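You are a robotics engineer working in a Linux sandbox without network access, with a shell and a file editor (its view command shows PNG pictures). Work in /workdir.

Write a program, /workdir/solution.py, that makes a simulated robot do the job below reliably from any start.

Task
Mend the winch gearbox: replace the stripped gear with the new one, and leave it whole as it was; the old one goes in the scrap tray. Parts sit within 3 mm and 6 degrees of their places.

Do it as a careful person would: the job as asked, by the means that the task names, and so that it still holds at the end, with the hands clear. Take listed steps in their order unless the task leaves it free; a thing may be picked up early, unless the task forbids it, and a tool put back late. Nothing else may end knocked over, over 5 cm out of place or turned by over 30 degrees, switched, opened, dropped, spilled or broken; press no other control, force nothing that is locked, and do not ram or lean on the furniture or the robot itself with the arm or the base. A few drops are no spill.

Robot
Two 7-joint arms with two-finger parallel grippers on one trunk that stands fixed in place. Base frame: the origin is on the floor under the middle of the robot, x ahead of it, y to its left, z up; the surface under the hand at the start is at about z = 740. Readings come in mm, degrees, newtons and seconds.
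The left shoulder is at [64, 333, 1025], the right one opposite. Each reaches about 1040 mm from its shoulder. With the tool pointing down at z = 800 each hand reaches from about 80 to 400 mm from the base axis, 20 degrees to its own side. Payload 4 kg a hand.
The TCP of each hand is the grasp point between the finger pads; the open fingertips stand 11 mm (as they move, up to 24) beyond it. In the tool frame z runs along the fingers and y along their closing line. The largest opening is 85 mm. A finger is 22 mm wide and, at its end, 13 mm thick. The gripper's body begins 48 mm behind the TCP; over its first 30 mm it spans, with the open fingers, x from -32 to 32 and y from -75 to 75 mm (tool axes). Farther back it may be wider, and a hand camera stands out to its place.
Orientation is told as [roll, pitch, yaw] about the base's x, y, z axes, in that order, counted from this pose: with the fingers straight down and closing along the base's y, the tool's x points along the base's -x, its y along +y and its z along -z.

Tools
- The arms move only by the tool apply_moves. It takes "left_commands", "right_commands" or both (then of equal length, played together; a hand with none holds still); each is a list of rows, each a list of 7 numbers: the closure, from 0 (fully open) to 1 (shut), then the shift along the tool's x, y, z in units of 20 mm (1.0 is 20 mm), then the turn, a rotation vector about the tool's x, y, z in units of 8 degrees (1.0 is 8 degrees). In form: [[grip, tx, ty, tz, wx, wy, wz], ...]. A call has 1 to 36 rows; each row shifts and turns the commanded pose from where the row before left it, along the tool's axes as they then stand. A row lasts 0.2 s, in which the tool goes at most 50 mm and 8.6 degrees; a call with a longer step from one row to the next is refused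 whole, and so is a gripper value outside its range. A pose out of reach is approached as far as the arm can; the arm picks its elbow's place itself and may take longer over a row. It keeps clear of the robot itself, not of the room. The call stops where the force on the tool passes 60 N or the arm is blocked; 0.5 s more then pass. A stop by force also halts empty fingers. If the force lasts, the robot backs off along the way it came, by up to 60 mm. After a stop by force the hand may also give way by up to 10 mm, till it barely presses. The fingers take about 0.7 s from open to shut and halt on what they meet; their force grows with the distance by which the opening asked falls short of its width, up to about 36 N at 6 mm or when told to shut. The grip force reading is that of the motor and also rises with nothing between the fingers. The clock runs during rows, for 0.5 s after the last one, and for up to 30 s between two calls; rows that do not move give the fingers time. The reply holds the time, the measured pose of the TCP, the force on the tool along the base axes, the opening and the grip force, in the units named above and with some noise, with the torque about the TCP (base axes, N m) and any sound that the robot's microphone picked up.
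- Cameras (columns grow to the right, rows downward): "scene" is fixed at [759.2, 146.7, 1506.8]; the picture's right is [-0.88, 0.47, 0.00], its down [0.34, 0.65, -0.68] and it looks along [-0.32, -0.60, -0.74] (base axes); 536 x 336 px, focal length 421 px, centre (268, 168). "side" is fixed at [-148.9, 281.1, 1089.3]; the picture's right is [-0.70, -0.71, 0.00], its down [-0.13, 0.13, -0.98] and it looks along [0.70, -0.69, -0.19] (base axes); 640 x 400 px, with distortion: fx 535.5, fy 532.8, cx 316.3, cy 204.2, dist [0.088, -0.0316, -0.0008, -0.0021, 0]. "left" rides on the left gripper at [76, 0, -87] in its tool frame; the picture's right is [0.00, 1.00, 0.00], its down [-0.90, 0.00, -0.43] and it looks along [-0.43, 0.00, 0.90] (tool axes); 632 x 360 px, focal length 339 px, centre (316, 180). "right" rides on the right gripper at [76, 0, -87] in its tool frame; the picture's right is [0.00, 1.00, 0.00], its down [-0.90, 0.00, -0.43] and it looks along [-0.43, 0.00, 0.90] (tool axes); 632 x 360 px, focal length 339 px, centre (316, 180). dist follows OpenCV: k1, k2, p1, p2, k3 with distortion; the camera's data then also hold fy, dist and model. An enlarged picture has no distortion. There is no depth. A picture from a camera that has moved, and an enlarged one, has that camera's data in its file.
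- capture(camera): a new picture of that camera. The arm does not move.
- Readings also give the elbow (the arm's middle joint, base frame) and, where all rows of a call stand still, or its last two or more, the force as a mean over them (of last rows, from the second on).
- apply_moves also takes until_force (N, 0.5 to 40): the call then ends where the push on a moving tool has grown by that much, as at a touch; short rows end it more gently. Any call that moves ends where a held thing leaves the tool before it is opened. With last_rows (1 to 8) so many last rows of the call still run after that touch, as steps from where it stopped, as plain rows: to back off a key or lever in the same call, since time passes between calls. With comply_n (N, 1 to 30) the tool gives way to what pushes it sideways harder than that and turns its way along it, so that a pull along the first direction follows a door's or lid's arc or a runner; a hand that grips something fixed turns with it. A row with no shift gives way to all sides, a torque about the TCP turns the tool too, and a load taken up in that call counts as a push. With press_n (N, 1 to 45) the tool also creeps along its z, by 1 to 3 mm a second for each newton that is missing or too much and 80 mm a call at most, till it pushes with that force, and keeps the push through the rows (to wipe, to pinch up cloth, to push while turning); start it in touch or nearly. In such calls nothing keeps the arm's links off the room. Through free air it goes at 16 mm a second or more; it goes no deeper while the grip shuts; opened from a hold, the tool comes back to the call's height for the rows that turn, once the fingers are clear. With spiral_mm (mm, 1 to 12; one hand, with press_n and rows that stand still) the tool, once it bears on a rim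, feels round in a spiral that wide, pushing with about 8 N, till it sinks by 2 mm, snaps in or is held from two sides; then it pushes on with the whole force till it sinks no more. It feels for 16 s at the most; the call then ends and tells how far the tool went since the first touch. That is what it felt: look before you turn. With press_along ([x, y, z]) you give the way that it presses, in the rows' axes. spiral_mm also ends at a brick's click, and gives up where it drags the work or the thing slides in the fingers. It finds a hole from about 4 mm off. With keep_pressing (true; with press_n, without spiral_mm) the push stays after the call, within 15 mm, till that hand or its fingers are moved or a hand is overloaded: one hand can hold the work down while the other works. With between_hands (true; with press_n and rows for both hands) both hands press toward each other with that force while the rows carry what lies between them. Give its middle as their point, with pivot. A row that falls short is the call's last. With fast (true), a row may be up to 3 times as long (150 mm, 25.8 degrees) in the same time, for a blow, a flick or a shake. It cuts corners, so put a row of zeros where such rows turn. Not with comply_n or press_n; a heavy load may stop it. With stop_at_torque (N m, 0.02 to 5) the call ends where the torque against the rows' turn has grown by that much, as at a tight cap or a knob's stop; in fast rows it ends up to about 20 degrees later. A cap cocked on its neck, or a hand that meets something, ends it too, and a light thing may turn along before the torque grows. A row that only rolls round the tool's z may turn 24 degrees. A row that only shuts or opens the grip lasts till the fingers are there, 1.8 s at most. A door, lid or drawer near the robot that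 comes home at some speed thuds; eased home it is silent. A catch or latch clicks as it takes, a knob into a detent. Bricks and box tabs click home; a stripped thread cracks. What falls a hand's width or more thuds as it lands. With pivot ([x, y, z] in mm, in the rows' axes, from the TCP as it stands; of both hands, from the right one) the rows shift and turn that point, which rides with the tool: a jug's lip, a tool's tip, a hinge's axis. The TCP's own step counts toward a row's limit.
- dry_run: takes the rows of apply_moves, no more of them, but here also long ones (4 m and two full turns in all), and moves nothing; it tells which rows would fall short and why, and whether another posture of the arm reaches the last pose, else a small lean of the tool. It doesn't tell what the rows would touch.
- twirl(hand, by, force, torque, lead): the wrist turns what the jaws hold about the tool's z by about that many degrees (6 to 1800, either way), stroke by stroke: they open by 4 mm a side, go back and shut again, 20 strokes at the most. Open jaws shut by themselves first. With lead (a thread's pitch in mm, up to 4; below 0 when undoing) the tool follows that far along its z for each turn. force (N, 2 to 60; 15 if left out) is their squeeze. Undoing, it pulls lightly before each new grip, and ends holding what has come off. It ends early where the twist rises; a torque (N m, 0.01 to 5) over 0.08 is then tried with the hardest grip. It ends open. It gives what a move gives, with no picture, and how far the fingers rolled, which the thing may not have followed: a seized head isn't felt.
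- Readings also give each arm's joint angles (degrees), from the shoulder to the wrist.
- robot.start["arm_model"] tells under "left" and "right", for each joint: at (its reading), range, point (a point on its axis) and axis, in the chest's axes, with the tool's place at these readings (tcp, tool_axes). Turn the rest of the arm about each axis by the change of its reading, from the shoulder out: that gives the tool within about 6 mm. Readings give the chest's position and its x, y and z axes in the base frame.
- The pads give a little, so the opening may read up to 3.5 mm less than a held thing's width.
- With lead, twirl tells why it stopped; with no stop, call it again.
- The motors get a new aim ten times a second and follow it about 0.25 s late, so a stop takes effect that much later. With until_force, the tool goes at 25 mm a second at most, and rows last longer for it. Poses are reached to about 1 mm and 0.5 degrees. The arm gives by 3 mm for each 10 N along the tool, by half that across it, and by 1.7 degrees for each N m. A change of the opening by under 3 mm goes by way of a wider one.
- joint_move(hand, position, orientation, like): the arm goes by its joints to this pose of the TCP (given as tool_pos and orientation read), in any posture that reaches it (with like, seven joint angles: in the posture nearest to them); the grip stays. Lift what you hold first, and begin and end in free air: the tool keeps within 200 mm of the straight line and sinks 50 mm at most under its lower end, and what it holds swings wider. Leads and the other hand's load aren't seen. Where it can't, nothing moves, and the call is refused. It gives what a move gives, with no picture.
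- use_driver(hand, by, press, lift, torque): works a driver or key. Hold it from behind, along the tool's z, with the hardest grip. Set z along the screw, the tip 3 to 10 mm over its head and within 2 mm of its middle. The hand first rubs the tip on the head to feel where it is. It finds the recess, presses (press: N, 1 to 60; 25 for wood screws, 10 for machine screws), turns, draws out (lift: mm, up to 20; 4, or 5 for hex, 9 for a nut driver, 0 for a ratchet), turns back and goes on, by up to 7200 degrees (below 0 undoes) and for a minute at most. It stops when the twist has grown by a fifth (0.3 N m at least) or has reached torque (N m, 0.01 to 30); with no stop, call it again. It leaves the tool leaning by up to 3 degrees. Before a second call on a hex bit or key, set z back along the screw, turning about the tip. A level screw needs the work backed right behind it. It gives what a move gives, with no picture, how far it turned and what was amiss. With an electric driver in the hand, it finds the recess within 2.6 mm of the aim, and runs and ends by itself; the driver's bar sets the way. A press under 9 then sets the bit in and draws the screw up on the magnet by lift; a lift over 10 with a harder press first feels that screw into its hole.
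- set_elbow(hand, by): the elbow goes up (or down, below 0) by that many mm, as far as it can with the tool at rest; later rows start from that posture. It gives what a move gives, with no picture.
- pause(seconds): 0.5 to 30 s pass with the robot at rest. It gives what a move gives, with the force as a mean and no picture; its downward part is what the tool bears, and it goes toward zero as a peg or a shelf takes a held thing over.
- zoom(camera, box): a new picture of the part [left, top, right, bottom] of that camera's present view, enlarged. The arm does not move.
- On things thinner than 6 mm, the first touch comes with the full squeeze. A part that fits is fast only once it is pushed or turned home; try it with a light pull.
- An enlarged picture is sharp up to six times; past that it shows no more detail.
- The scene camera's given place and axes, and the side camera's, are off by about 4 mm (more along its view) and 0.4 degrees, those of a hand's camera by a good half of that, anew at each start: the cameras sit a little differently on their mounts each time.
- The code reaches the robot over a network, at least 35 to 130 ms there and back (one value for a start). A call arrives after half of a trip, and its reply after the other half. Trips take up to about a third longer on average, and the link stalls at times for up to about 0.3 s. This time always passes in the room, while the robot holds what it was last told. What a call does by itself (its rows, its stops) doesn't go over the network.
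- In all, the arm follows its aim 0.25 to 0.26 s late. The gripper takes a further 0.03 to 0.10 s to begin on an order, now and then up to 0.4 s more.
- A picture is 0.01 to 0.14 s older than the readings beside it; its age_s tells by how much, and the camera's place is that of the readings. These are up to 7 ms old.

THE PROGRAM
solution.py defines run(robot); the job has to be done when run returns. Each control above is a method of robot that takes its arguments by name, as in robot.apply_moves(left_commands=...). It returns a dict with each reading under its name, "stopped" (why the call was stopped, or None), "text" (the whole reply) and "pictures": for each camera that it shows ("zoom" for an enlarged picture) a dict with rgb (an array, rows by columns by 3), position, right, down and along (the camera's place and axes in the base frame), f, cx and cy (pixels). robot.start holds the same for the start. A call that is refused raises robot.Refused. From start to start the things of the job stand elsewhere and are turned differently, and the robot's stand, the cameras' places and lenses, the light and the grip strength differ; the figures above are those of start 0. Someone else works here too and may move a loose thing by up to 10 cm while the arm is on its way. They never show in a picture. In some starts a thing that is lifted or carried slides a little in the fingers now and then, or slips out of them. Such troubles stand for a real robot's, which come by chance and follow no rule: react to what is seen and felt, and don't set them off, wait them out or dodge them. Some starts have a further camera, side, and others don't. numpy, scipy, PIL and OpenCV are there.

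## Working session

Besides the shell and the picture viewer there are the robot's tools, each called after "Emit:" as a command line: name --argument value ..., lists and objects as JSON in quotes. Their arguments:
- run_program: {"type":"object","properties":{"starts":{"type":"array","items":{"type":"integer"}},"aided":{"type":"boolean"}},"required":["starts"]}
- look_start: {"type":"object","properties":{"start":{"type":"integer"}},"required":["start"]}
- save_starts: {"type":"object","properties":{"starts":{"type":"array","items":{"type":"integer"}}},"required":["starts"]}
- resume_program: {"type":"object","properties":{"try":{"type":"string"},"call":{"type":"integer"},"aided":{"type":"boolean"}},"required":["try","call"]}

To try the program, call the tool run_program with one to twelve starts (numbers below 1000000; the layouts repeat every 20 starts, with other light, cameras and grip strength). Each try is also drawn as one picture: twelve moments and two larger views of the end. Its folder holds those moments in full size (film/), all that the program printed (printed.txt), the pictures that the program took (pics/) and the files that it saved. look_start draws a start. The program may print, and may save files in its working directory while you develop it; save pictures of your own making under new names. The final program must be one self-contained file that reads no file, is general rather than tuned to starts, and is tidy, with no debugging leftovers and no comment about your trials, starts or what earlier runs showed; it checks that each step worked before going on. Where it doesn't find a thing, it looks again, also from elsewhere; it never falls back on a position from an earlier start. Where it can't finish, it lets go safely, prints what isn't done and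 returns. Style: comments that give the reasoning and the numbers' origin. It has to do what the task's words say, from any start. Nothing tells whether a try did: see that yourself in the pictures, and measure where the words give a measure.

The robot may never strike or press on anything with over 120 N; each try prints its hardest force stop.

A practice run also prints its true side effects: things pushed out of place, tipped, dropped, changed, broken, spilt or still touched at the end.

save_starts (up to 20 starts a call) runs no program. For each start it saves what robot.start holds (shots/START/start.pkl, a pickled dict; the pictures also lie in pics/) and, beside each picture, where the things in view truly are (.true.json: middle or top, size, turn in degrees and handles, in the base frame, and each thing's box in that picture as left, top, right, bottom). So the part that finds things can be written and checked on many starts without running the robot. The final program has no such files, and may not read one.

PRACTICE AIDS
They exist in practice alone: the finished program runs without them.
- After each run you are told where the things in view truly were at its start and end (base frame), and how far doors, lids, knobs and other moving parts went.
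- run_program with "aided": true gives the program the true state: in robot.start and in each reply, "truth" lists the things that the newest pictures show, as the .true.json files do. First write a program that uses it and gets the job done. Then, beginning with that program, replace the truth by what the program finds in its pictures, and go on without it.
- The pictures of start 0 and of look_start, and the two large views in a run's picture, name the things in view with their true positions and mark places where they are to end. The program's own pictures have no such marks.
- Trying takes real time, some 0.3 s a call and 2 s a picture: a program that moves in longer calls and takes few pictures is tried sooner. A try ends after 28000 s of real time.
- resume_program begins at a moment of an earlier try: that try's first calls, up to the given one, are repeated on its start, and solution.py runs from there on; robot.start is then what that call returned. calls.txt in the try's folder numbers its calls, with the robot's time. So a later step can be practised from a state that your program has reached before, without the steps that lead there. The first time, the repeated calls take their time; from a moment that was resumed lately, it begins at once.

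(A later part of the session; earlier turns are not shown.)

```bash
cd /workdir; cat runs/016_start12/log.txt | head -80; ls dev runs | head -120
```

```text
go 5.7 [640.2, -442.5, 898.3] [0.0, 0.0, 0.1] [   4   47   32   67  -24   72 -153] [ 372 -316 1308] None
go 7.6 [638.6, -442.6, 899.1] [0.0, -0.1, -30.0] [  11   51   49   68  -37   76 -175] [ 388 -273 1283] None
go 10.8 [638.8, -442.7, 899.5] [0.1, -0.1, 45.0] [   4   47   32   67  -24   72 -108] [ 368 -312 1312] None
go 13.2 [638.1, -443.0, 899.8] [0.0, -0.2, -0.1] [   9   49   42   68  -32   74 -148] [ 377 -289 1298] None
go 16.3 [419.8, -412.3, 1000.6] [0.1, 25.0, -0.1] [  19   34   48   83  -13   96 -150] [ 290 -261 1372] None
go 19.1 [600.7, -300.2, 957.9] [0.0, 0.1, -0.2] [  27   40   45   74  -28   77 -162] [ 308 -211 1346] None
go 21.5 [670.9, -272.9, 829.5] [0.0, 0.1, -0.2] [  23   57   40   66  -35   70 -164] [ 388 -199 1254] None
go 23.9 [637.3, -433.2, 850.9] [0.0, 0.1, -0.2] [   9   52   40   72  -33   68 -148] [ 390 -285 1283] None
go 27.6 [332.7, -434.3, 847.9] [0.0, 0.1, -0.2] [  15   22   47  132  -28   36 -128] [ 217 -295 1413] None
go 30.0 [329.3, -413.8, 997.5] [0.2, 24.8, -0.1] [  27   24   55  101   -8   87 -149] [ 222 -257 1410] None
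go 33.6 [638.5, -464.6, 980.9] [0.1, 0.2, -0.1] [   6   47   46   57  -32   87 -148] [ 369 -304 1309] None
go 36.1 [733.0, -481.5, 862.2] [0.1, 0.1, -0.1] [  -3   66   42   34  -38   88 -156] [ 449 -355 1190] None
go 45.1 [599.6, -400.7, 878.7] [-0.1, -0.1, -89.9] [-15  41 -14  79  11  61  90] [ 326 -407 1341] None
go 47.5 [733.3, -483.8, 860.7] [0.0, -11.9, -90.0] [-10  62  -7  39  18  78  93] [ 425 -398 1226] None
go 50.0 [602.2, -401.0, 879.6] [-0.2, 0.0, -89.9] [-16  42 -14  78  11  61  90] [ 326 -412 1339] None
go 59.0 [599.2, -401.4, 878.1] [0.0, -0.1, -0.1] [  20   49   54   82  -40   70 -142] [ 361 -229 1299] None
go 60.6 [638.2, -443.7, 898.5] [0.0, -0.1, -0.1] [  12   52   53   68  -40   78 -143] [ 387 -262 1280] None
  elbow  62.5 [638.3, -443.8, 899.0] [0.0, -0.1, -0.1] [   1   46   26   68  -20   70 -156] [ 368 -328 1315] None
go 64.3 [637.3, -442.3, 898.8] [0.0, -0.1, -30.0] [  11   51   48   68  -36   76 -176] [ 384 -275 1288] None
  elbow  65.2 [637.4, -442.3, 899.1] [0.0, -0.1, -30.0] [  11   50   48   68  -36   76 -176] [ 384 -275 1288] None
go 68.5 [637.0, -442.0, 898.2] [0.2, 0.0, 45.0] [   4   47   31   68  -24   72 -108] [ 369 -318 1309] None
  elbow  69.6 [636.9, -442.5, 898.4] [0.1, 0.0, 45.0] [   1   46   25   68  -19   70 -111] [ 367 -331 1316] None
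go 72.0 [638.4, -442.9, 899.0] [0.0, -0.2, 0.1] [   6   48   36   68  -27   72 -151] [ 370 -308 1304] None
  elbow  73.7 [638.1, -443.4, 898.5] [0.0, -0.2, 0.1] [  -4   45   15   67  -12   69 -161] [ 355 -356 1323] None
go 76.7 [419.9, -411.1, 1000.1] [0.2, 24.9, 0.2] [   1   29   16   82   -2   94 -164] [ 267 -332 1391] None
  elbow  77.6 [420.0, -411.2, 1000.0] [0.2, 24.9, 0.2] [   1   29   16   82   -2   94 -164] [ 268 -332 1390] None
go 80.4 [597.3, -302.3, 960.0] [0.0, 0.2, -0.1] [  16   36   24   74  -14   73 -172] [ 301 -269 1363] None
  elbow  81.3 [597.2, -302.4, 960.2] [0.0, 0.2, -0.1] [  16   36   24   74  -14   73 -172] [ 298 -270 1366] None
go 83.8 [668.9, -273.7, 829.7] [0.0, 0.2, -0.1] [  17   54   25   66  -22   66 -172] [ 387 -238 1273] None
  elbow  84.9 [669.0, -273.7, 830.0] [0.0, 0.1, -0.1] [  14   53   20   66  -18   65 -174] [ 387 -250 1279] None
go 87.3 [637.0, -430.6, 850.8] [0.0, 0.2, -0.1] [   2   48   23   72  -19   64 -157] [ 376 -328 1302] None
  elbow  88.5 [637.0, -430.5, 851.0] [0.0, 0.1, -0.1] [  -4   48   13   71  -10   62 -163] [ 372 -356 1307] None
go 92.2 [328.8, -433.0, 849.9] [-0.1, 0.0, 0.0] [  -9   17   15  132   -8   32 -150] [ 180 -354 1426] None
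  elbow  93.1 [328.9, -433.0, 849.8] [0.0, 0.0, 0.0] [  -9   17   15  132   -8   32 -150] [ 184 -354 1426] None
go 95.5 [329.9, -415.1, 999.3] [-0.1, 24.8, -0.1] [   0   18   16  100    2   86 -164] [ 193 -333 1424] None
  elbow  96.5 [329.9, -415.1, 999.2] [-0.1, 24.8, -0.1] [   0   18   16  100    2   86 -164] [ 193 -333 1424] None
go 100.1 [637.4, -464.0, 980.4] [-0.1, 0.3, 0.1] [  -7   42   13   56   -9   82 -161] [ 341 -371 1336] None
  elbow  101.0 [637.3, -464.0, 980.4] [-0.1, 0.3, 0.1] [  -7   42   13   57   -9   82 -161] [ 340 -371 1334] None
go 103.4 [733.2, -484.9, 859.7] [-0.1, 0.3, 0.1] [ -10   64   14   32  -12   84 -163] [ 434 -399 1203] None
  elbow  104.3 [733.1, -484.9, 859.7] [-0.1, 0.3, 0.1] [ -10   64   14   33  -12   84 -163] [ 434 -399 1203] None
go 113.3 [599.8, -401.0, 877.5] [0.2, 0.0, -90.3] [-31  49 -46  79  36  67  71] [ 324 -500 1306] None
  elbow  115.1 [599.9, -400.4, 877.8] [-0.1, 0.0, -89.9] [-19  42 -21  79  16  61  86] [ 326 -427 1338] None
go 117.6 [730.6, -485.2, 856.8] [0.0, -11.9, -90.0] [-12  62 -13  40  24  78  90] [ 424 -411 1221] None
  elbow  118.5 [730.7, -485.1, 857.0] [0.0, -11.9, -90.1] [-12  62 -13  40  24  78  90] [ 424 -411 1221] None
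go 120.9 [600.3, -398.5, 876.7] [0.1, -0.1, -89.9] [-19  42 -21  79  16  61  85] [ 324 -426 1339] None
  elbow  122.2 [600.3, -398.5, 876.7] [0.0, -0.1, -89.9] [-14  41 -11  80   8  60  91] [ 324 -400 1342] None
go 131.2 [598.8, -401.3, 877.1] [-0.1, 0.0, 0.0] [  21   50   56   81  -42   71 -141] [ 363 -222 1294] None
  elbow  133.8 [599.0, -401.4, 877.4] [-0.1, 0.0, 0.0] [  -4   40    6   80   -4   60 -169] [ 332 -354 1348] None
t: 133.8
left_tool_pos: [542.2, 238.9, 1099.8]
left_orientation: [0.0, 0.0, 0.1]
left_contact_force: [-0.3, 0.2, -0.2]
left_torque: [0.01, -0.01, 0.02]
left_finger_gap: 84.9
left_finger_force: 0.0
left_joint angles: [5.2, 25.2, -9.2, 64.5, 3.9, 90.5, 166.4]
left_elbow: [239.5, 321.1, 1403.3]
right_tool_pos: [599.0, -401.4, 877.4]
right_orientation: [-0.1, 0.0, 0.0]
right_contact_force: [0.5, -0.2, -0.7]
right_torque: [0.0, -0.01, -0.01]
right_finger_gap: 85.2
right_finger_force: 0.1
right_joint angles: [-4.4, 40.2, 5.7, 80.2, -4.1, 59.8, -169.2]
right_elbow: [331.9, -354.5, 1347.7]
right hand out of reach, approached as far as the arm can: row 1
chest position: [0.0, -0.0, 1024.7]
chest axes: [[1.0, 0.0, 0.0], [0.0, 1.0, 0.0], [0.0, 0.0, 1.0]]
jm 136.1 [549.7, -249.6, 999.8] [0.0, 0.1, -0.1] [  29   30   33   80  -16   76 -176] [ 248 -234 1388] None
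t: 136.1
left_tool_pos: [542.2, 239.0, 1099.6]
left_orientation: [0.0, 0.0, 0.1]
left_contact_force: [0.3, 0.3, -0.3]
left_torque: [0.03, -0.03, 0.03]
left_finger_gap: 84.9
left_finger_force: 0.1
left_joint angles: [5.2, 25.2, -9.2, 64.5, 3.9, 90.5, 166.4]
left_elbow: [239.5, 321.1, 1403.3]
right_tool_pos: [549.7, -249.6, 999.8]
right_orientation: [0.0, 0.1, -0.1]
dev:
base.py
build.sh
bundle.py
collect1.py
collect2.py
core.py
ds.py
exp3.py
geo.py
log.py
mont.py
mounts.pkl
p1.py
p1b.py
p2.py
p3.py
show.py
sm.sh
sol.py
t_cal.py
t_fit.py
t_fit2.py
t_map.py
t_search.py

runs:
002_start0
003_start0
004_start0
005_start0
006_start0
007_start0
008_start0
008_start1
008_start14
009_start14
010_start0
011_start102
011_start103
011_start104
011_start105
011_start106
011_start107
011_start108
011_start109
011_start110
011_start111
011_start112
011_start113
012_start12
013_start0
014_start201
014_start202
014_start203
014_start204
014_start205
014_start206
014_start207
014_start208
014_start209
014_start210
014_start212
014_start214
015_start212
016_start12
```

```bash
cd /workdir; cat dev/p1.py
```

```text
"""Mend the winch gearbox with the right arm and its hand camera.

The cover is parked on the table, the stripped gear goes in the scrap tray, the new gear goes on the
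shaft and the cover goes back. Parts are found by fitting their outlines to pictures. Every step is
checked by sight or touch and is repeated from a fresh look if a part has moved or slipped.
Lengths are in mm, angles in degrees, forces in newtons.
"""
from collections import namedtuple

import cv2
import numpy as np
from scipy.ndimage import distance_transform_edt, gaussian_filter1d, maximum_filter
from scipy.optimize import least_squares
from scipy.spatial.transform import Rotation

# ---------------------------------------------------------------- the parts
# Sizes were measured from hand camera pictures. Each part has its origin under its middle, z up, and
# y along its length.

TABLE_Z = 740.0          # from the task; only a first guess, the calibration measures it
Teeth = namedtuple("Teeth", "count root tip foot head")    # radii, then half widths of a tooth
BIG_TEETH = Teeth(32, 23.0, 26.0, 1.39, 0.77)
PINION_TEETH = Teeth(12, 7.5, 10.5, 1.23, 0.83)
GEAR_TEETH = Teeth(26, 18.0, 21.0, 1.37, 0.78)             # the stripped gear and the new one
DISC_TOP, HUB_TOP, HUB_RADIUS, BORE_RADIUS = 8.0, 22.0, 8.95, 3.3

BIG_AT, PINION_AT = (0, -30.0, 47.0), (0, 42.5, 48.0)      # middles of their top faces, in the gearbox
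GEAR_SEAT, COVER_SEAT = (0, 14.0, 39.0), (0, 0, 38.0)
SHAFT_TOP = 57.5
RIM = (32.9, 67.85, 46.0)                                  # half width, half length, height

COVER = (28.85, 63.8, 0.0, 27.8)                           # half width, half length, foot, top
HANDLE = (5.2, 17.5, 28.5, 43.7)
TRAY_HALF, TRAY_FLOOR, TRAY_TOP = 47.5, 4.0, 22.0

X, Y, UP = np.eye(3)


# ---------------------------------------------------------------- geometry

def rotation(vector):
    """The matrix of a rotation vector given in degrees."""
    return cv2.Rodrigues(np.radians(np.asarray(vector, float)))[0]


def turn_between(a, b):
    """The rotation vector, in the axes of a, that turns the axes a into b."""
    return Rotation.from_matrix(a.T @ b).as_rotvec(degrees=True)


def unit(v):
    return v / (np.linalg.norm(v, axis=-1, keepdims=True) + 1e-12)


def wrap(angle, period=360.0):
    return (angle + period / 2) % period - period / 2


class Pose:
    """An origin t and axes R (columns). `a @ b` places b, a pose or points, that is given in a."""

    def __init__(self, t=(0, 0, 0), R=None):
        self.t = np.array(t, float)
        self.R = np.eye(3) if R is None else R

    def __matmul__(self, other):
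        if isinstance(other, Pose):
            return Pose(self @ other.t, self.R @ other.R)
        return np.asarray(other, float) @ self.R.T + self.t

    @property
    def inv(self):
        return Pose(-self.R.T @ self.t, self.R.T)

    @property
    def yaw(self):
        """The turn about the vertical that is left when the z axis is set plumb the shortest way."""
        R = self.R if self.R[2, 2] > 0 else self.R * [-1, 1, -1]
        return np.degrees(np.arctan2(R[1, 0] - R[0, 1], R[0, 0] + R[1, 1]))

    @property
    def tilt(self):
        return np.degrees(np.arccos(np.clip(self.R[2, 2], -1, 1)))

    def moved(self, shift=(0, 0, 0), turn=(0, 0, 0)):
        """Shifted along and turned about its own axes."""
        return self @ Pose(shift, rotation(turn))

    def shifted(self, shift):
        """Shifted along the outer axes."""
        return Pose(self.t + shift, self.R)

    def varied(self, change, axes):
        """Shifted by change[:3] along the given axes, and turned by change[3:] about them."""
        return Pose(self.t + axes @ change[:3], rotation(axes @ change[3:6]) @ self.R)


def upright(position, yaw=0.0):
    return Pose(position, rotation(UP * yaw))


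# ---------------------------------------------------------------- outlines
# An outline is an array of [point, tangent] samples. Which edges show depends on where the eye is.

def lines(ends, spacing=4.0):
    """Samples on straight edges, kept off the corners, which are rounded."""
    samples = []
    for a, b in np.asarray(ends, float):
        count = max(2, int(np.linalg.norm(b - a) / spacing))
        points = a + np.arange(1, count + 1)[:, None] / (count + 1) * (b - a)
        samples.append(np.stack([points, np.tile(unit(b - a), (count, 1))], 1))
    return np.concatenate(samples)


def circle(radius, z, count):
    spokes = np.array([rotation(UP * 360 * k / count).T for k in range(count)])
    return np.stack([radius * spokes[:, 0] + z * UP, spokes[:, 1]], 1)


def rectangle(half_x, half_y, z):
    corners = np.array([[-half_x, -half_y, z], [-half_x, half_y, z], [half_x, half_y, z], [half_x, -half_y, z]])
    return np.stack([corners, np.roll(corners, -1, 0)], 1)


def block(size, eye=None):
    """The ends of a block's edges: all twelve, or those that make its silhouette for an eye."""
    low, high = np.array([-size[0], -size[1], size[2]]), np.array([size[0], size[1], size[3]])
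    ends = []
    for i, j in ((0, 1), (1, 2), (2, 0)):
        for a in (low, high):
            for b in (low, high):
                edge = np.array([low, high])
                edge[:, i], edge[:, j] = a[i], b[j]
                outward = np.sign(edge[0] - (low + high) / 2)
                if eye is None or np.prod(((eye - edge[0]) * outward)[[i, j]]) < 0:
                    ends.append(edge)
    return np.array(ends)


def tooth_ring(teeth, z=0.0):
    """Tips, roots and flanks of all the teeth, one of which points along x."""
    between = rotation(UP * 180 / teeth.count)
    foot, head = np.array([teeth.root, teeth.foot, z]), np.array([teeth.tip, teeth.head, z])
    tooth = [[head * [1, 0, 1], Y], [between @ (foot * [1, 0, 1]), between @ Y]]
    tooth += [[(foot + along * (head - foot)) * [1, side, 1], unit(head - foot) * [1, side, 1]]
              for side in (-1, 1) for along in (0.35, 0.7)]
    return np.concatenate([np.array(tooth) @ rotation(UP * 360 * k / teeth.count).T for k in range(teeth.count)])


BIG_RING, PINION_RING = tooth_ring(BIG_TEETH), tooth_ring(PINION_TEETH)
GEAR_FACE = tooth_ring(GEAR_TEETH, DISC_TOP)
GEAR_UNDERSIDE = np.concatenate([tooth_ring(GEAR_TEETH), circle(BORE_RADIUS, 0, 16)])
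HUB_END = np.concatenate([circle(HUB_RADIUS, HUB_TOP, 36), circle(BORE_RADIUS, HUB_TOP, 16)])
RIM_EDGE = lines(rectangle(*RIM))


def gear_outline(eye):
    if eye[2] < DISC_TOP / 2:
        return GEAR_UNDERSIDE
    rays = eye - GEAR_FACE[:, 0]
    heights = np.linspace(0, HUB_TOP - DISC_TOP, 5)[:, None, None]
    passing = GEAR_FACE[:, 0] + heights * rays / np.maximum(rays[:, 2:], 1)
    past_hub = np.linalg.norm(passing[..., :2], axis=-1).min(0) > HUB_RADIUS + 1
    return np.concatenate([GEAR_FACE[past_hub], HUB_END])


def cover_outline(eye):
    """The cover is translucent, so the edges of its top show from any side."""
    ends = np.concatenate([block(COVER, eye), rectangle(COVER[0], COVER[1], COVER[3])])
    ends = np.unique(np.sort(ends, axis=1), axis=0)
    return np.concatenate([lines(ends), lines(block(HANDLE, eye), 2.0)])


# ---------------------------------------------------------------- pictures

def fingertip(gap):
    """How far the fingertips stand beyond the TCP: they swing forward as they shut."""
    return np.interp(gap, [17, 32, 53, 85], [24.3, 23.3, 20.3, 11.0])


def finger_blocks(gap):
    """Corners, in the tool's axes, of blocks that enclose the fingers and their linkages."""
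    tip, pad = fingertip(gap), gap / 2 - 0.5

    def section(half_x, thickness, z):
        return [[x, y, z] for x in (-half_x, half_x) for y in (pad, pad + thickness)]

    blocks = [section(11.5, 9, tip) + section(12, 18, tip - 38),
              section(14, 18, tip - 32) + section(20, 40, tip - 55) + section(20, 45, -48)]
    return [np.array(corners) * [1, side, 1] for corners in blocks for side in (-1, 1)]


class View:
    """A picture of the hand camera, with where the camera was and which pixels the fingers leave clear."""

    def __init__(self, picture, tool, gap, mount):
        self.rgb = picture["rgb"].astype(np.float32)
        self.f = picture["f"]
        self.centre = np.array([picture["cx"], picture["cy"]]) - 0.5      # pixel centres lie at halves
        self.tool, self.camera = tool, tool @ mount
        self.clear = ~self.covered([tool @ corners for corners in finger_blocks(gap)])

    def project(self, points, camera=None):
        p = (camera or self.camera).inv @ points
        return self.f * p[..., :2] / np.maximum(p[..., 2:], 1.0) + self.centre

    def back_project(self, pixels, z):
        """Where the rays through these pixels meet the level z."""
        slopes = (np.asarray(pixels, float) - self.centre) / self.f
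        rays = np.concatenate([slopes, np.ones_like(slopes[..., :1])], -1) @ self.camera.R.T
        return self.camera.t + rays * (z - self.camera.t[2]) / np.minimum(rays[..., 2:], -0.1)

    def scale(self, point):
        """Pixels per mm at a point."""
        return self.f / max((self.camera.inv @ point)[2], 1.0)

    def covered(self, bodies):
        """The pixels that these convex bodies, given by their corners, cover."""
        mask = np.zeros(self.rgb.shape[:2], np.uint8)
        for corners in bodies:
            pixels = np.clip(self.project(corners), -1e4, 1e4).round().astype(np.int32)
            cv2.fillConvexPoly(mask, cv2.convexHull(pixels), 1)
        return mask > 0

    def shows(self, pixels):
        return sample(self.clear.astype(np.float32), pixels) > 0.99

    def colours(self, points):
        """The colours seen at these points, and which of the points are in sight."""
        pixels = self.project(points)
        return sample(self.rgb, pixels), self.shows(pixels)


def sample(image, pixels):
    """The image at an array of (column, row) places; zero outside it."""
    places = np.asarray(pixels, np.float32).reshape(len(pixels), -1, 2)
    return cv2.remap(image, places, None, cv2.INTER_LINEAR).reshape(pixels.shape[:-1] + image.shape[2:])


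def blur(image, sigma):
    return cv2.GaussianBlur(image, (0, 0), sigma).reshape(image.shape)


def hue(rgb):
    """The log ratios of red to green and of green to blue, which shade changes little."""
    return -np.diff(np.log(rgb + 4), axis=-1)


def plane_grid(half, step):
    x, y = (np.arange(-round(h / step), round(h / step) + 1) * step for h in half)
    return np.stack(np.broadcast_arrays(x[:, None], y[None, :], 0.0), -1)


def peaks(values, apart, count):
    """Indices of the highest local maxima, the highest first."""
    found = np.argwhere((values == maximum_filter(values, apart)) & (values > 0))
    return sorted(map(tuple, found), key=lambda at: -values[at])[:count]


def find_rings(view, plane, half, teeth, count=1, step=0.5):
    """Rings of these teeth on a plane, within `half` of its origin: a list of (clarity, pose).

    The picture is laid on the plane and correlated with a wave that runs round a circle once per
    tooth. The size of the reply tells a ring whatever its colour, and the angle where its teeth point.
    """
    grid = plane_grid(np.broadcast_to(half, 2) + teeth.tip + 2, step)
    rgb, seen = view.colours(plane @ grid)
    level, seen = np.log(rgb + 12), seen.astype(np.float32)[..., None]
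    detail = seen * (level - blur(level * seen, 1.5 / step) / (blur(seen, 1.5 / step) + 1e-3))
    detail /= np.sqrt(blur((detail ** 2).mean(2, keepdims=True), 2 / step) + 0.03 ** 2)   # 3 % is grain
    offsets = plane_grid([teeth.tip + 1] * 2, step) @ [1, 1j, 0]
    band = np.exp(-((np.abs(offsets) - (teeth.root + teeth.tip) / 2) / 1.35) ** 4)
    wave = band * np.exp(1j * teeth.count * np.angle(offsets)) / band.sum()
    reply = cv2.filter2D(detail, -1, wave.real) + 1j * cv2.filter2D(detail, -1, wave.imag)
    clarity = np.sqrt((np.abs(reply) ** 2).mean(2)) * (np.abs(grid[..., :2]) <= half).all(-1)
    return [(clarity[at], plane.moved(grid[at], UP * np.angle(reply[at].sum(), deg=True) / teeth.count))
            for at in peaks(clarity, int(teeth.tip / step), count)]


def find_edges(view, pixels, normals, reach):
    """For each pixel the offset along its normal to the likeliest edge, and that edge's strength, 0 to 1."""
    steps = np.arange(-reach - 2, reach + 2.1, 0.5)
    beside = np.array([-1, 0, 1])[:, None] * (normals[:, ::-1] * [1, -1])[:, None, None]
    patch = sample(view.rgb, pixels[:, None, None] + steps[:, None, None] * normals[:, None, None] + beside)
    patch /= patch.mean(axis=(1, 2, 3), keepdims=True) + 12          # contrast, so that shade matters little
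    across = 2 * gaussian_filter1d(patch.mean(2), 1.5, axis=1, order=1, mode="nearest")
    along = gaussian_filter1d(patch[:, :, 2] - patch[:, :, 0], 1.5, axis=1, mode="nearest") / 2
    slope = np.sqrt((across ** 2).mean(2))
    net = np.maximum(slope ** 2 - (along ** 2).mean(2), 0)           # an edge that crosses ours counts nothing
    strength = net / (net + 0.025 ** 2)
    merit = strength * net ** 0.15 * np.exp(-(steps / reach) ** 2) * (slope == maximum_filter(slope, (1, 3)))
    rows, best = np.arange(len(pixels)), merit[:, 4:-4].argmax(1) + 4
    before, at, after = slope[rows, best - 1], slope[rows, best], slope[rows, best + 1]
    offset = steps[best] + np.clip((after - before) / (4 * (2 * at - before - after) + 1e-9), -0.5, 0.5)
    return offset, strength[rows, best] * (merit[rows, best] > 0)


def fit(views, scene, sigma, reaches):
    """Adjust the unknowns of a scene till its outlines lie on the pictures' edges.

    scene(x, view) gives the camera and a list of (outline function, pose). The unknowns x start at
    zero and are expected within sigma of it. Each round looks for edges within one of the reaches.
    Returns x and the support: the share of the visible outline that has an edge on it.
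    """
    sigma = np.asarray(sigma, float)
    x, free = np.zeros(len(sigma)), np.flatnonzero(sigma)
    for reach in reaches:
        hessian, pull = np.diag(sigma[free] ** -2), -x[free] / sigma[free] ** 2
        backed = visible = 0
        for view in views:
            camera, parts = scene(x, view)
            outlines = [outline(pose.inv @ camera.t) for outline, pose in parts]

            def pixels_at(x, ahead=0.0):
                camera, parts = scene(x, view)
                points = [pose @ (o[:, 0] + ahead * o[:, 1]) for o, (_, pose) in zip(outlines, parts)]
                return view.project(np.concatenate(points), camera)

            pixels = pixels_at(x)
            normals = unit(pixels_at(x, 0.1) - pixels)[:, ::-1] * [1, -1]
            span = max(2.0, reach * view.scale(parts[0][1].t))
            offset, strength = find_edges(view, pixels, normals, span)
            shown = view.shows(pixels + span * normals) & view.shows(pixels - span * normals)
            weight = shown * strength / (1 + (3 * offset / span) ** 2)
            backed, visible = backed + weight.sum(), visible + shown.sum()
            slopes = np.array([((pixels_at(x + 1e-3 * e) - pixels) * normals).sum(1) / 1e-3
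                               for e in np.eye(len(x))[free]])
            weight = weight / span ** 2           # neighbouring samples err alike, so each is trusted little
            hessian, pull = hessian + slopes * weight @ slopes.T, pull + slopes @ (weight * offset)
        x[free] += np.linalg.solve(hessian, pull)
    return x, backed / max(visible, 30 * len(views))


def refine(views, outline, pose, sigma, reaches, axes=np.eye(3)):
    """Fit one part, shifting it along and turning it about the given axes: (support, pose)."""
    x, support = fit(views, lambda x, view: (view.camera, [(outline, pose.varied(x, axes))]), sigma, reaches)
    return support, pose.varied(x, axes)


def edge_directions(view):
    """At each pixel the direction across its edge as a doubled angle, so that light and dark may swap."""
    down, right = np.gradient(blur(np.log(view.rgb + 12), 1.0), axis=(0, 1))
    doubled = ((right + 1j * down) ** 2).mean(2)
    doubled *= view.clear / (np.abs(doubled) + 0.02 ** 2)
    return np.dstack([doubled.real, doubled.imag]).astype(np.float32)


def search(views, outline, starts, sigma, axes=np.eye(3), count=1500, keep=60):
    """Like refine, from farther off: scatter poses about the best ones, ever more narrowly."""
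    random = np.random.default_rng(0)
    fields = [edge_directions(view) for view in views]
    outlines = [outline(starts[0].inv @ view.camera.t) for view in views]
    middle = outlines[0][:, 0].mean(0)
    t, R = np.array([pose @ middle for pose in starts]), np.array([pose.R for pose in starts])
    for shrink in 0.7 ** np.arange(8):
        change = random.normal(size=(count, 6)) * sigma * shrink
        change[:len(t)] = 0
        parents = np.arange(count) % len(t)
        t = t[parents] + change[:, :3] @ axes.T
        R = Rotation.from_rotvec(change[:, 3:] @ axes.T, degrees=True).as_matrix() @ R[parents]
        mismatch = 0
        for view, field, samples in zip(views, fields, outlines):
            points = t[:, None] + (samples[:, 0] - middle) @ R.transpose(0, 2, 1)
            pixels = view.project(points)
            along = (view.project(points + 0.1 * samples[:, 1] @ R.transpose(0, 2, 1)) - pixels) @ [1, 1j]
            across = sample(blur(field, 0.5 + 0.3 * shrink * max(sigma[:3]) * view.scale(t[0])), pixels) @ [1, 1j]
            mismatch = mismatch + (across * along.conj() / along).real.mean(1)
        best = np.argsort(mismatch)[:keep]
        t, R = t[best], R[best]
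    return best_of(refine(views, outline, pose, sigma, (1.5, 1, 0.7), axes)
                   for pose in (starts[0], Pose(t[0] - R[0] @ middle, R[0])))


def best_of(findings):
    """The best of some (score, pose) pairs."""
    return max(findings, key=lambda finding: finding[0], default=(0.0, None))
```

```bash
cd /workdir; cat dev/p1b.py dev/p2.py
```

```text
# ---------------------------------------------------------------- finding things in pictures

def find_box(view, big_gear):
    """The gearbox whose big gear is near this point, if the pinion is seen at its distance beside it."""
    clarity, big = best_of(find_rings(view, upright(big_gear), 12, BIG_TEETH))
    if clarity < 0.2:
        return None
    apart = PINION_AT[1] - BIG_AT[1]
    for clarity, pinion in find_rings(view, upright(big.t + UP * (PINION_AT[2] - BIG_AT[2])), 80, PINION_TEETH, 4):
        line = pinion.t - big.t
        if clarity > 0.25 and abs(np.linalg.norm(line) - apart) < 4:
            return upright(big.t, np.degrees(np.arctan2(-line[0], line[1]))).moved(-np.array(BIG_AT))
    return None


def calibrate(views, mount, box):
    """The camera's true mount and the gearbox's pose, from views of it from several sides.

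    A first fit to the middles of the two fixed gears brings the outlines near enough for a fit to edges.
    """
    sigma = np.array([2, 2, 3, 0.3, 0.3, 0.3, 10, 10, 1, 5])      # mount: as the task gives it; then the box

    def unpack(x):
        return mount.moved(x[:3], x[3:6]), box.moved(x[6:9], UP * x[9])

    gears = ((BIG_AT, BIG_TEETH, BIG_RING), (PINION_AT, PINION_TEETH, PINION_RING))
    rings = [[best_of(find_rings(view, box.moved(at), 10, teeth))[1] or box.moved(at) for at, teeth, _ in gears]
             for view in views]

    def misses(x):
        mount, box = unpack(x)
        errors = [(view.project(box @ at, view.tool @ mount) - view.project(ring.t)) / view.scale(ring.t)
                  for view, seen in zip(views, rings) for ring, (at, _, _) in zip(seen, gears)]
        return np.concatenate([np.ravel(errors) / 0.3, x / sigma])

    mount, box = unpack(least_squares(misses, np.zeros(10), loss="soft_l1").x)
    phases = [np.angle(sum(np.exp(1j * np.radians(ring.yaw * teeth.count)) for ring in seen), deg=True) / teeth.count
              for seen, (_, teeth, _) in zip(zip(*rings), gears)]

    def scene(x, view):
        mount, box = unpack(x)
        parts = [(lambda eye, ring=ring: ring, upright(box @ at, phase + turn))
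                 for (at, _, ring), phase, turn in zip(gears, phases, x[10:])]
        return view.tool @ mount, parts + [(lambda eye: RIM_EDGE, box)]

    x, support = fit(views, scene, [*sigma, 2, 4], (1, 0.8, 0.6, 0.5))
    return (support, *unpack(x))


def find_table_edge(view, box):
    """The y of the table's right edge, where the wall is: the sharpest long line beside the gearbox."""
    grid = plane_grid((130, 90), 2.0) + box.t + [-150, -170, 0]
    rgb, seen = view.colours(grid)
    seen = cv2.erode(seen.astype(np.uint8), np.ones((1, 9)))
    slope = gaussian_filter1d(np.log(rgb + 12), 1, axis=1, order=1) * seen[..., None]
    sharpness = np.linalg.norm(np.median(slope, 0), axis=-1)
    return grid[0, sharpness.argmax(), 1] if sharpness.max() > 0.1 else None


def find_tray(view, plane, wood):
    """The red square of the tray's size on a plane: (share of it that is seen red, pose)."""
    step = 2.0
    grid = plane_grid((300, 300), step)
    rgb, seen = view.colours(plane @ grid)
    tint = hue(rgb) - wood
    red = np.where(tint[..., 0] > 0.4 + np.maximum(tint[..., 1], 0), 1, -1) * seen      # orange cloth isn't
    findings = []
    for yaw in range(0, 90, 5):
        reach = np.abs(plane_grid((80, 80), step) @ rotation(UP * yaw)).max(-1)
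        square = 2.0 * (reach < TRAY_HALF) - (reach < TRAY_HALF + 8)
        match = cv2.filter2D(red.astype(np.float32), -1, square / np.abs(square).sum())
        at = np.unravel_index(match.argmax(), match.shape)
        findings.append((match[at], plane.moved(grid[at] - UP * TRAY_TOP, UP * yaw)))
    return best_of(findings)


# ---------------------------------------------------------------- the arm

DOWN = np.diag([-1.0, 1.0, -1.0])      # the tool's axes when its orientation reads zero
OPEN = 85.0
LEAST_YAW = -55.0                      # the wrist's last joint goes about once round from here upward


class Setback(Exception):
    """A step went wrong; the message tells how."""


def tool_pose(position, yaw=0.0, lean=0.0):
    """Fingers down. The lean is about their closing line and takes the wrist to the camera's side."""
    return upright(position, yaw) @ Pose(R=rotation(-lean * Y) @ DOWN)


def wrist_yaw(tool):
    return (tool.yaw - LEAST_YAW) % 360 + LEAST_YAW


def way(start, goal, step=25.0):
    """Poses on the straight way to a goal, one for each row, that never cross the wrist's end stop."""
    first, last = (np.array([*pose.t, wrist_yaw(pose), *turn_between(tool_pose(pose.t, pose.yaw).R, pose.R)])
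                   for pose in (start, goal))
    change = last - first
    turn = abs(change[3]) + np.linalg.norm(change[4:])
    count = int(max(np.linalg.norm(change[:3]) / step, turn / 7.5)) + 1
    return [tool_pose(p[:3], p[3]).moved(turn=p[4:]) for p in np.linspace(first, last, count + 1)[1:]]


def hand_points(gap):
    """Points all over the outside of the hand and wrist, in the tool's axes."""
    fingers = [(corners[:, None] + corners).reshape(-1, 3) / 2 for corners in finger_blocks(gap)]
    body = [circle(radius, z, 12)[:, 0] for radius, z in ((32, -48), (48, -100), (48, -230), (70, -260), (70, -350))]
    camera = block((16, 16, -16, 16)).reshape(-1, 3) + [76, 0, -87]
    return np.concatenate([*fingers, *body, camera])


def distance_to(points, pose, size):
    """The least distance from these points to a block; below zero if one is inside."""
    local = pose.inv @ points - UP * (size[2] + size[3]) / 2
    beyond = np.abs(local) - [size[0], size[1], (size[3] - size[2]) / 2]
    return (np.linalg.norm(np.maximum(beyond, 0), axis=-1) + np.minimum(beyond.max(-1), 0)).min()


class Hand:
    """Moves one hand. Rows count on from the commanded pose, so that is kept beside the measured one."""

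    def __init__(self, robot, side):
        self.robot, self.side = robot, side
        self.read(robot.start)
        self.aim, self.closure = self.pose, 0.0
        self.least_gap = -np.inf                   # a held part keeps the fingers wider than this

    def read(self, reply):
        turn = Rotation.from_euler("xyz", reply[f"{self.side}_orientation"], degrees=True)
        self.pose = Pose(reply[f"{self.side}_tool_pos"], turn.as_matrix() @ DOWN)
        self.gap = reply[f"{self.side}_finger_gap"]

    def commands(self, poses):
        steps = [before.inv @ after for before, after in zip([self.aim] + poses, poses)]
        rows = [[self.closure, *step.t / 20, *turn_between(np.eye(3), step.R) / 8] for step in steps]
        return {f"{self.side}_commands": np.array(rows).tolist()}

    def reaches(self, *goals):
        poses = []
        for start, goal in zip((self.aim, *goals), goals):
            poses += way(start, goal, 40)[::-4][::-1]
        return "every row is in reach" in self.robot.dry_run(**self.commands(poses[:36]))["text"]

    def play(self, poses, **options):
        """Pass through the poses, a row for each. Tells whether the hand got to the last one."""
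        for first in range(0, len(poses), 36):
            batch = poses[first:first + 36]
            reply = self.robot.apply_moves(**self.commands(batch), **options)
            self.read(reply)
            miss = batch[-1].inv @ self.pose
            short = np.linalg.norm(miss.t) > 8 or np.linalg.norm(turn_between(batch[-1].R, self.pose.R)) > 3
            halted = bool(reply["stopped"]) or short
            self.aim = self.pose if halted or "press_n" in options else batch[-1]
            if self.gap < self.least_gap:
                raise Setback("the part slipped out of the fingers")
            if halted:
                return False
        return True

    def follow(self, poses):
        """Move through free air. Two rows at rest end it, so that pictures agree with the reading."""
        if not self.play(poses + poses[-1:] * 2):
            raise Setback("the hand was held up on its way")

    def move(self, goal, step=25.0):
        self.follow(way(self.aim, goal, step))

    def feel(self, goal, force, step=3.0):
        """Move gently. Tells whether the hand touched something on the way."""
        return not self.play(way(self.aim, goal, step), until_force=force)

    def press(self, poses, force, **options):
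        """Push straight down with this force while passing through the poses."""
        self.play(poses, press_n=force, press_along=(-UP @ self.aim.R).tolist(), **options)

    def open(self, width):
        self.least_gap, self.closure = -np.inf, 1 - min(width / OPEN, 1)
        self.play([self.aim])

    def shut_on(self, width):
        self.closure = 1.0
        self.play([self.aim])
        if not width - 4.5 < self.gap < width + 3:       # the pads give by up to 3.5 mm
            raise Setback("the fingers did not shut on the part")
        self.least_gap = self.gap - 4
```

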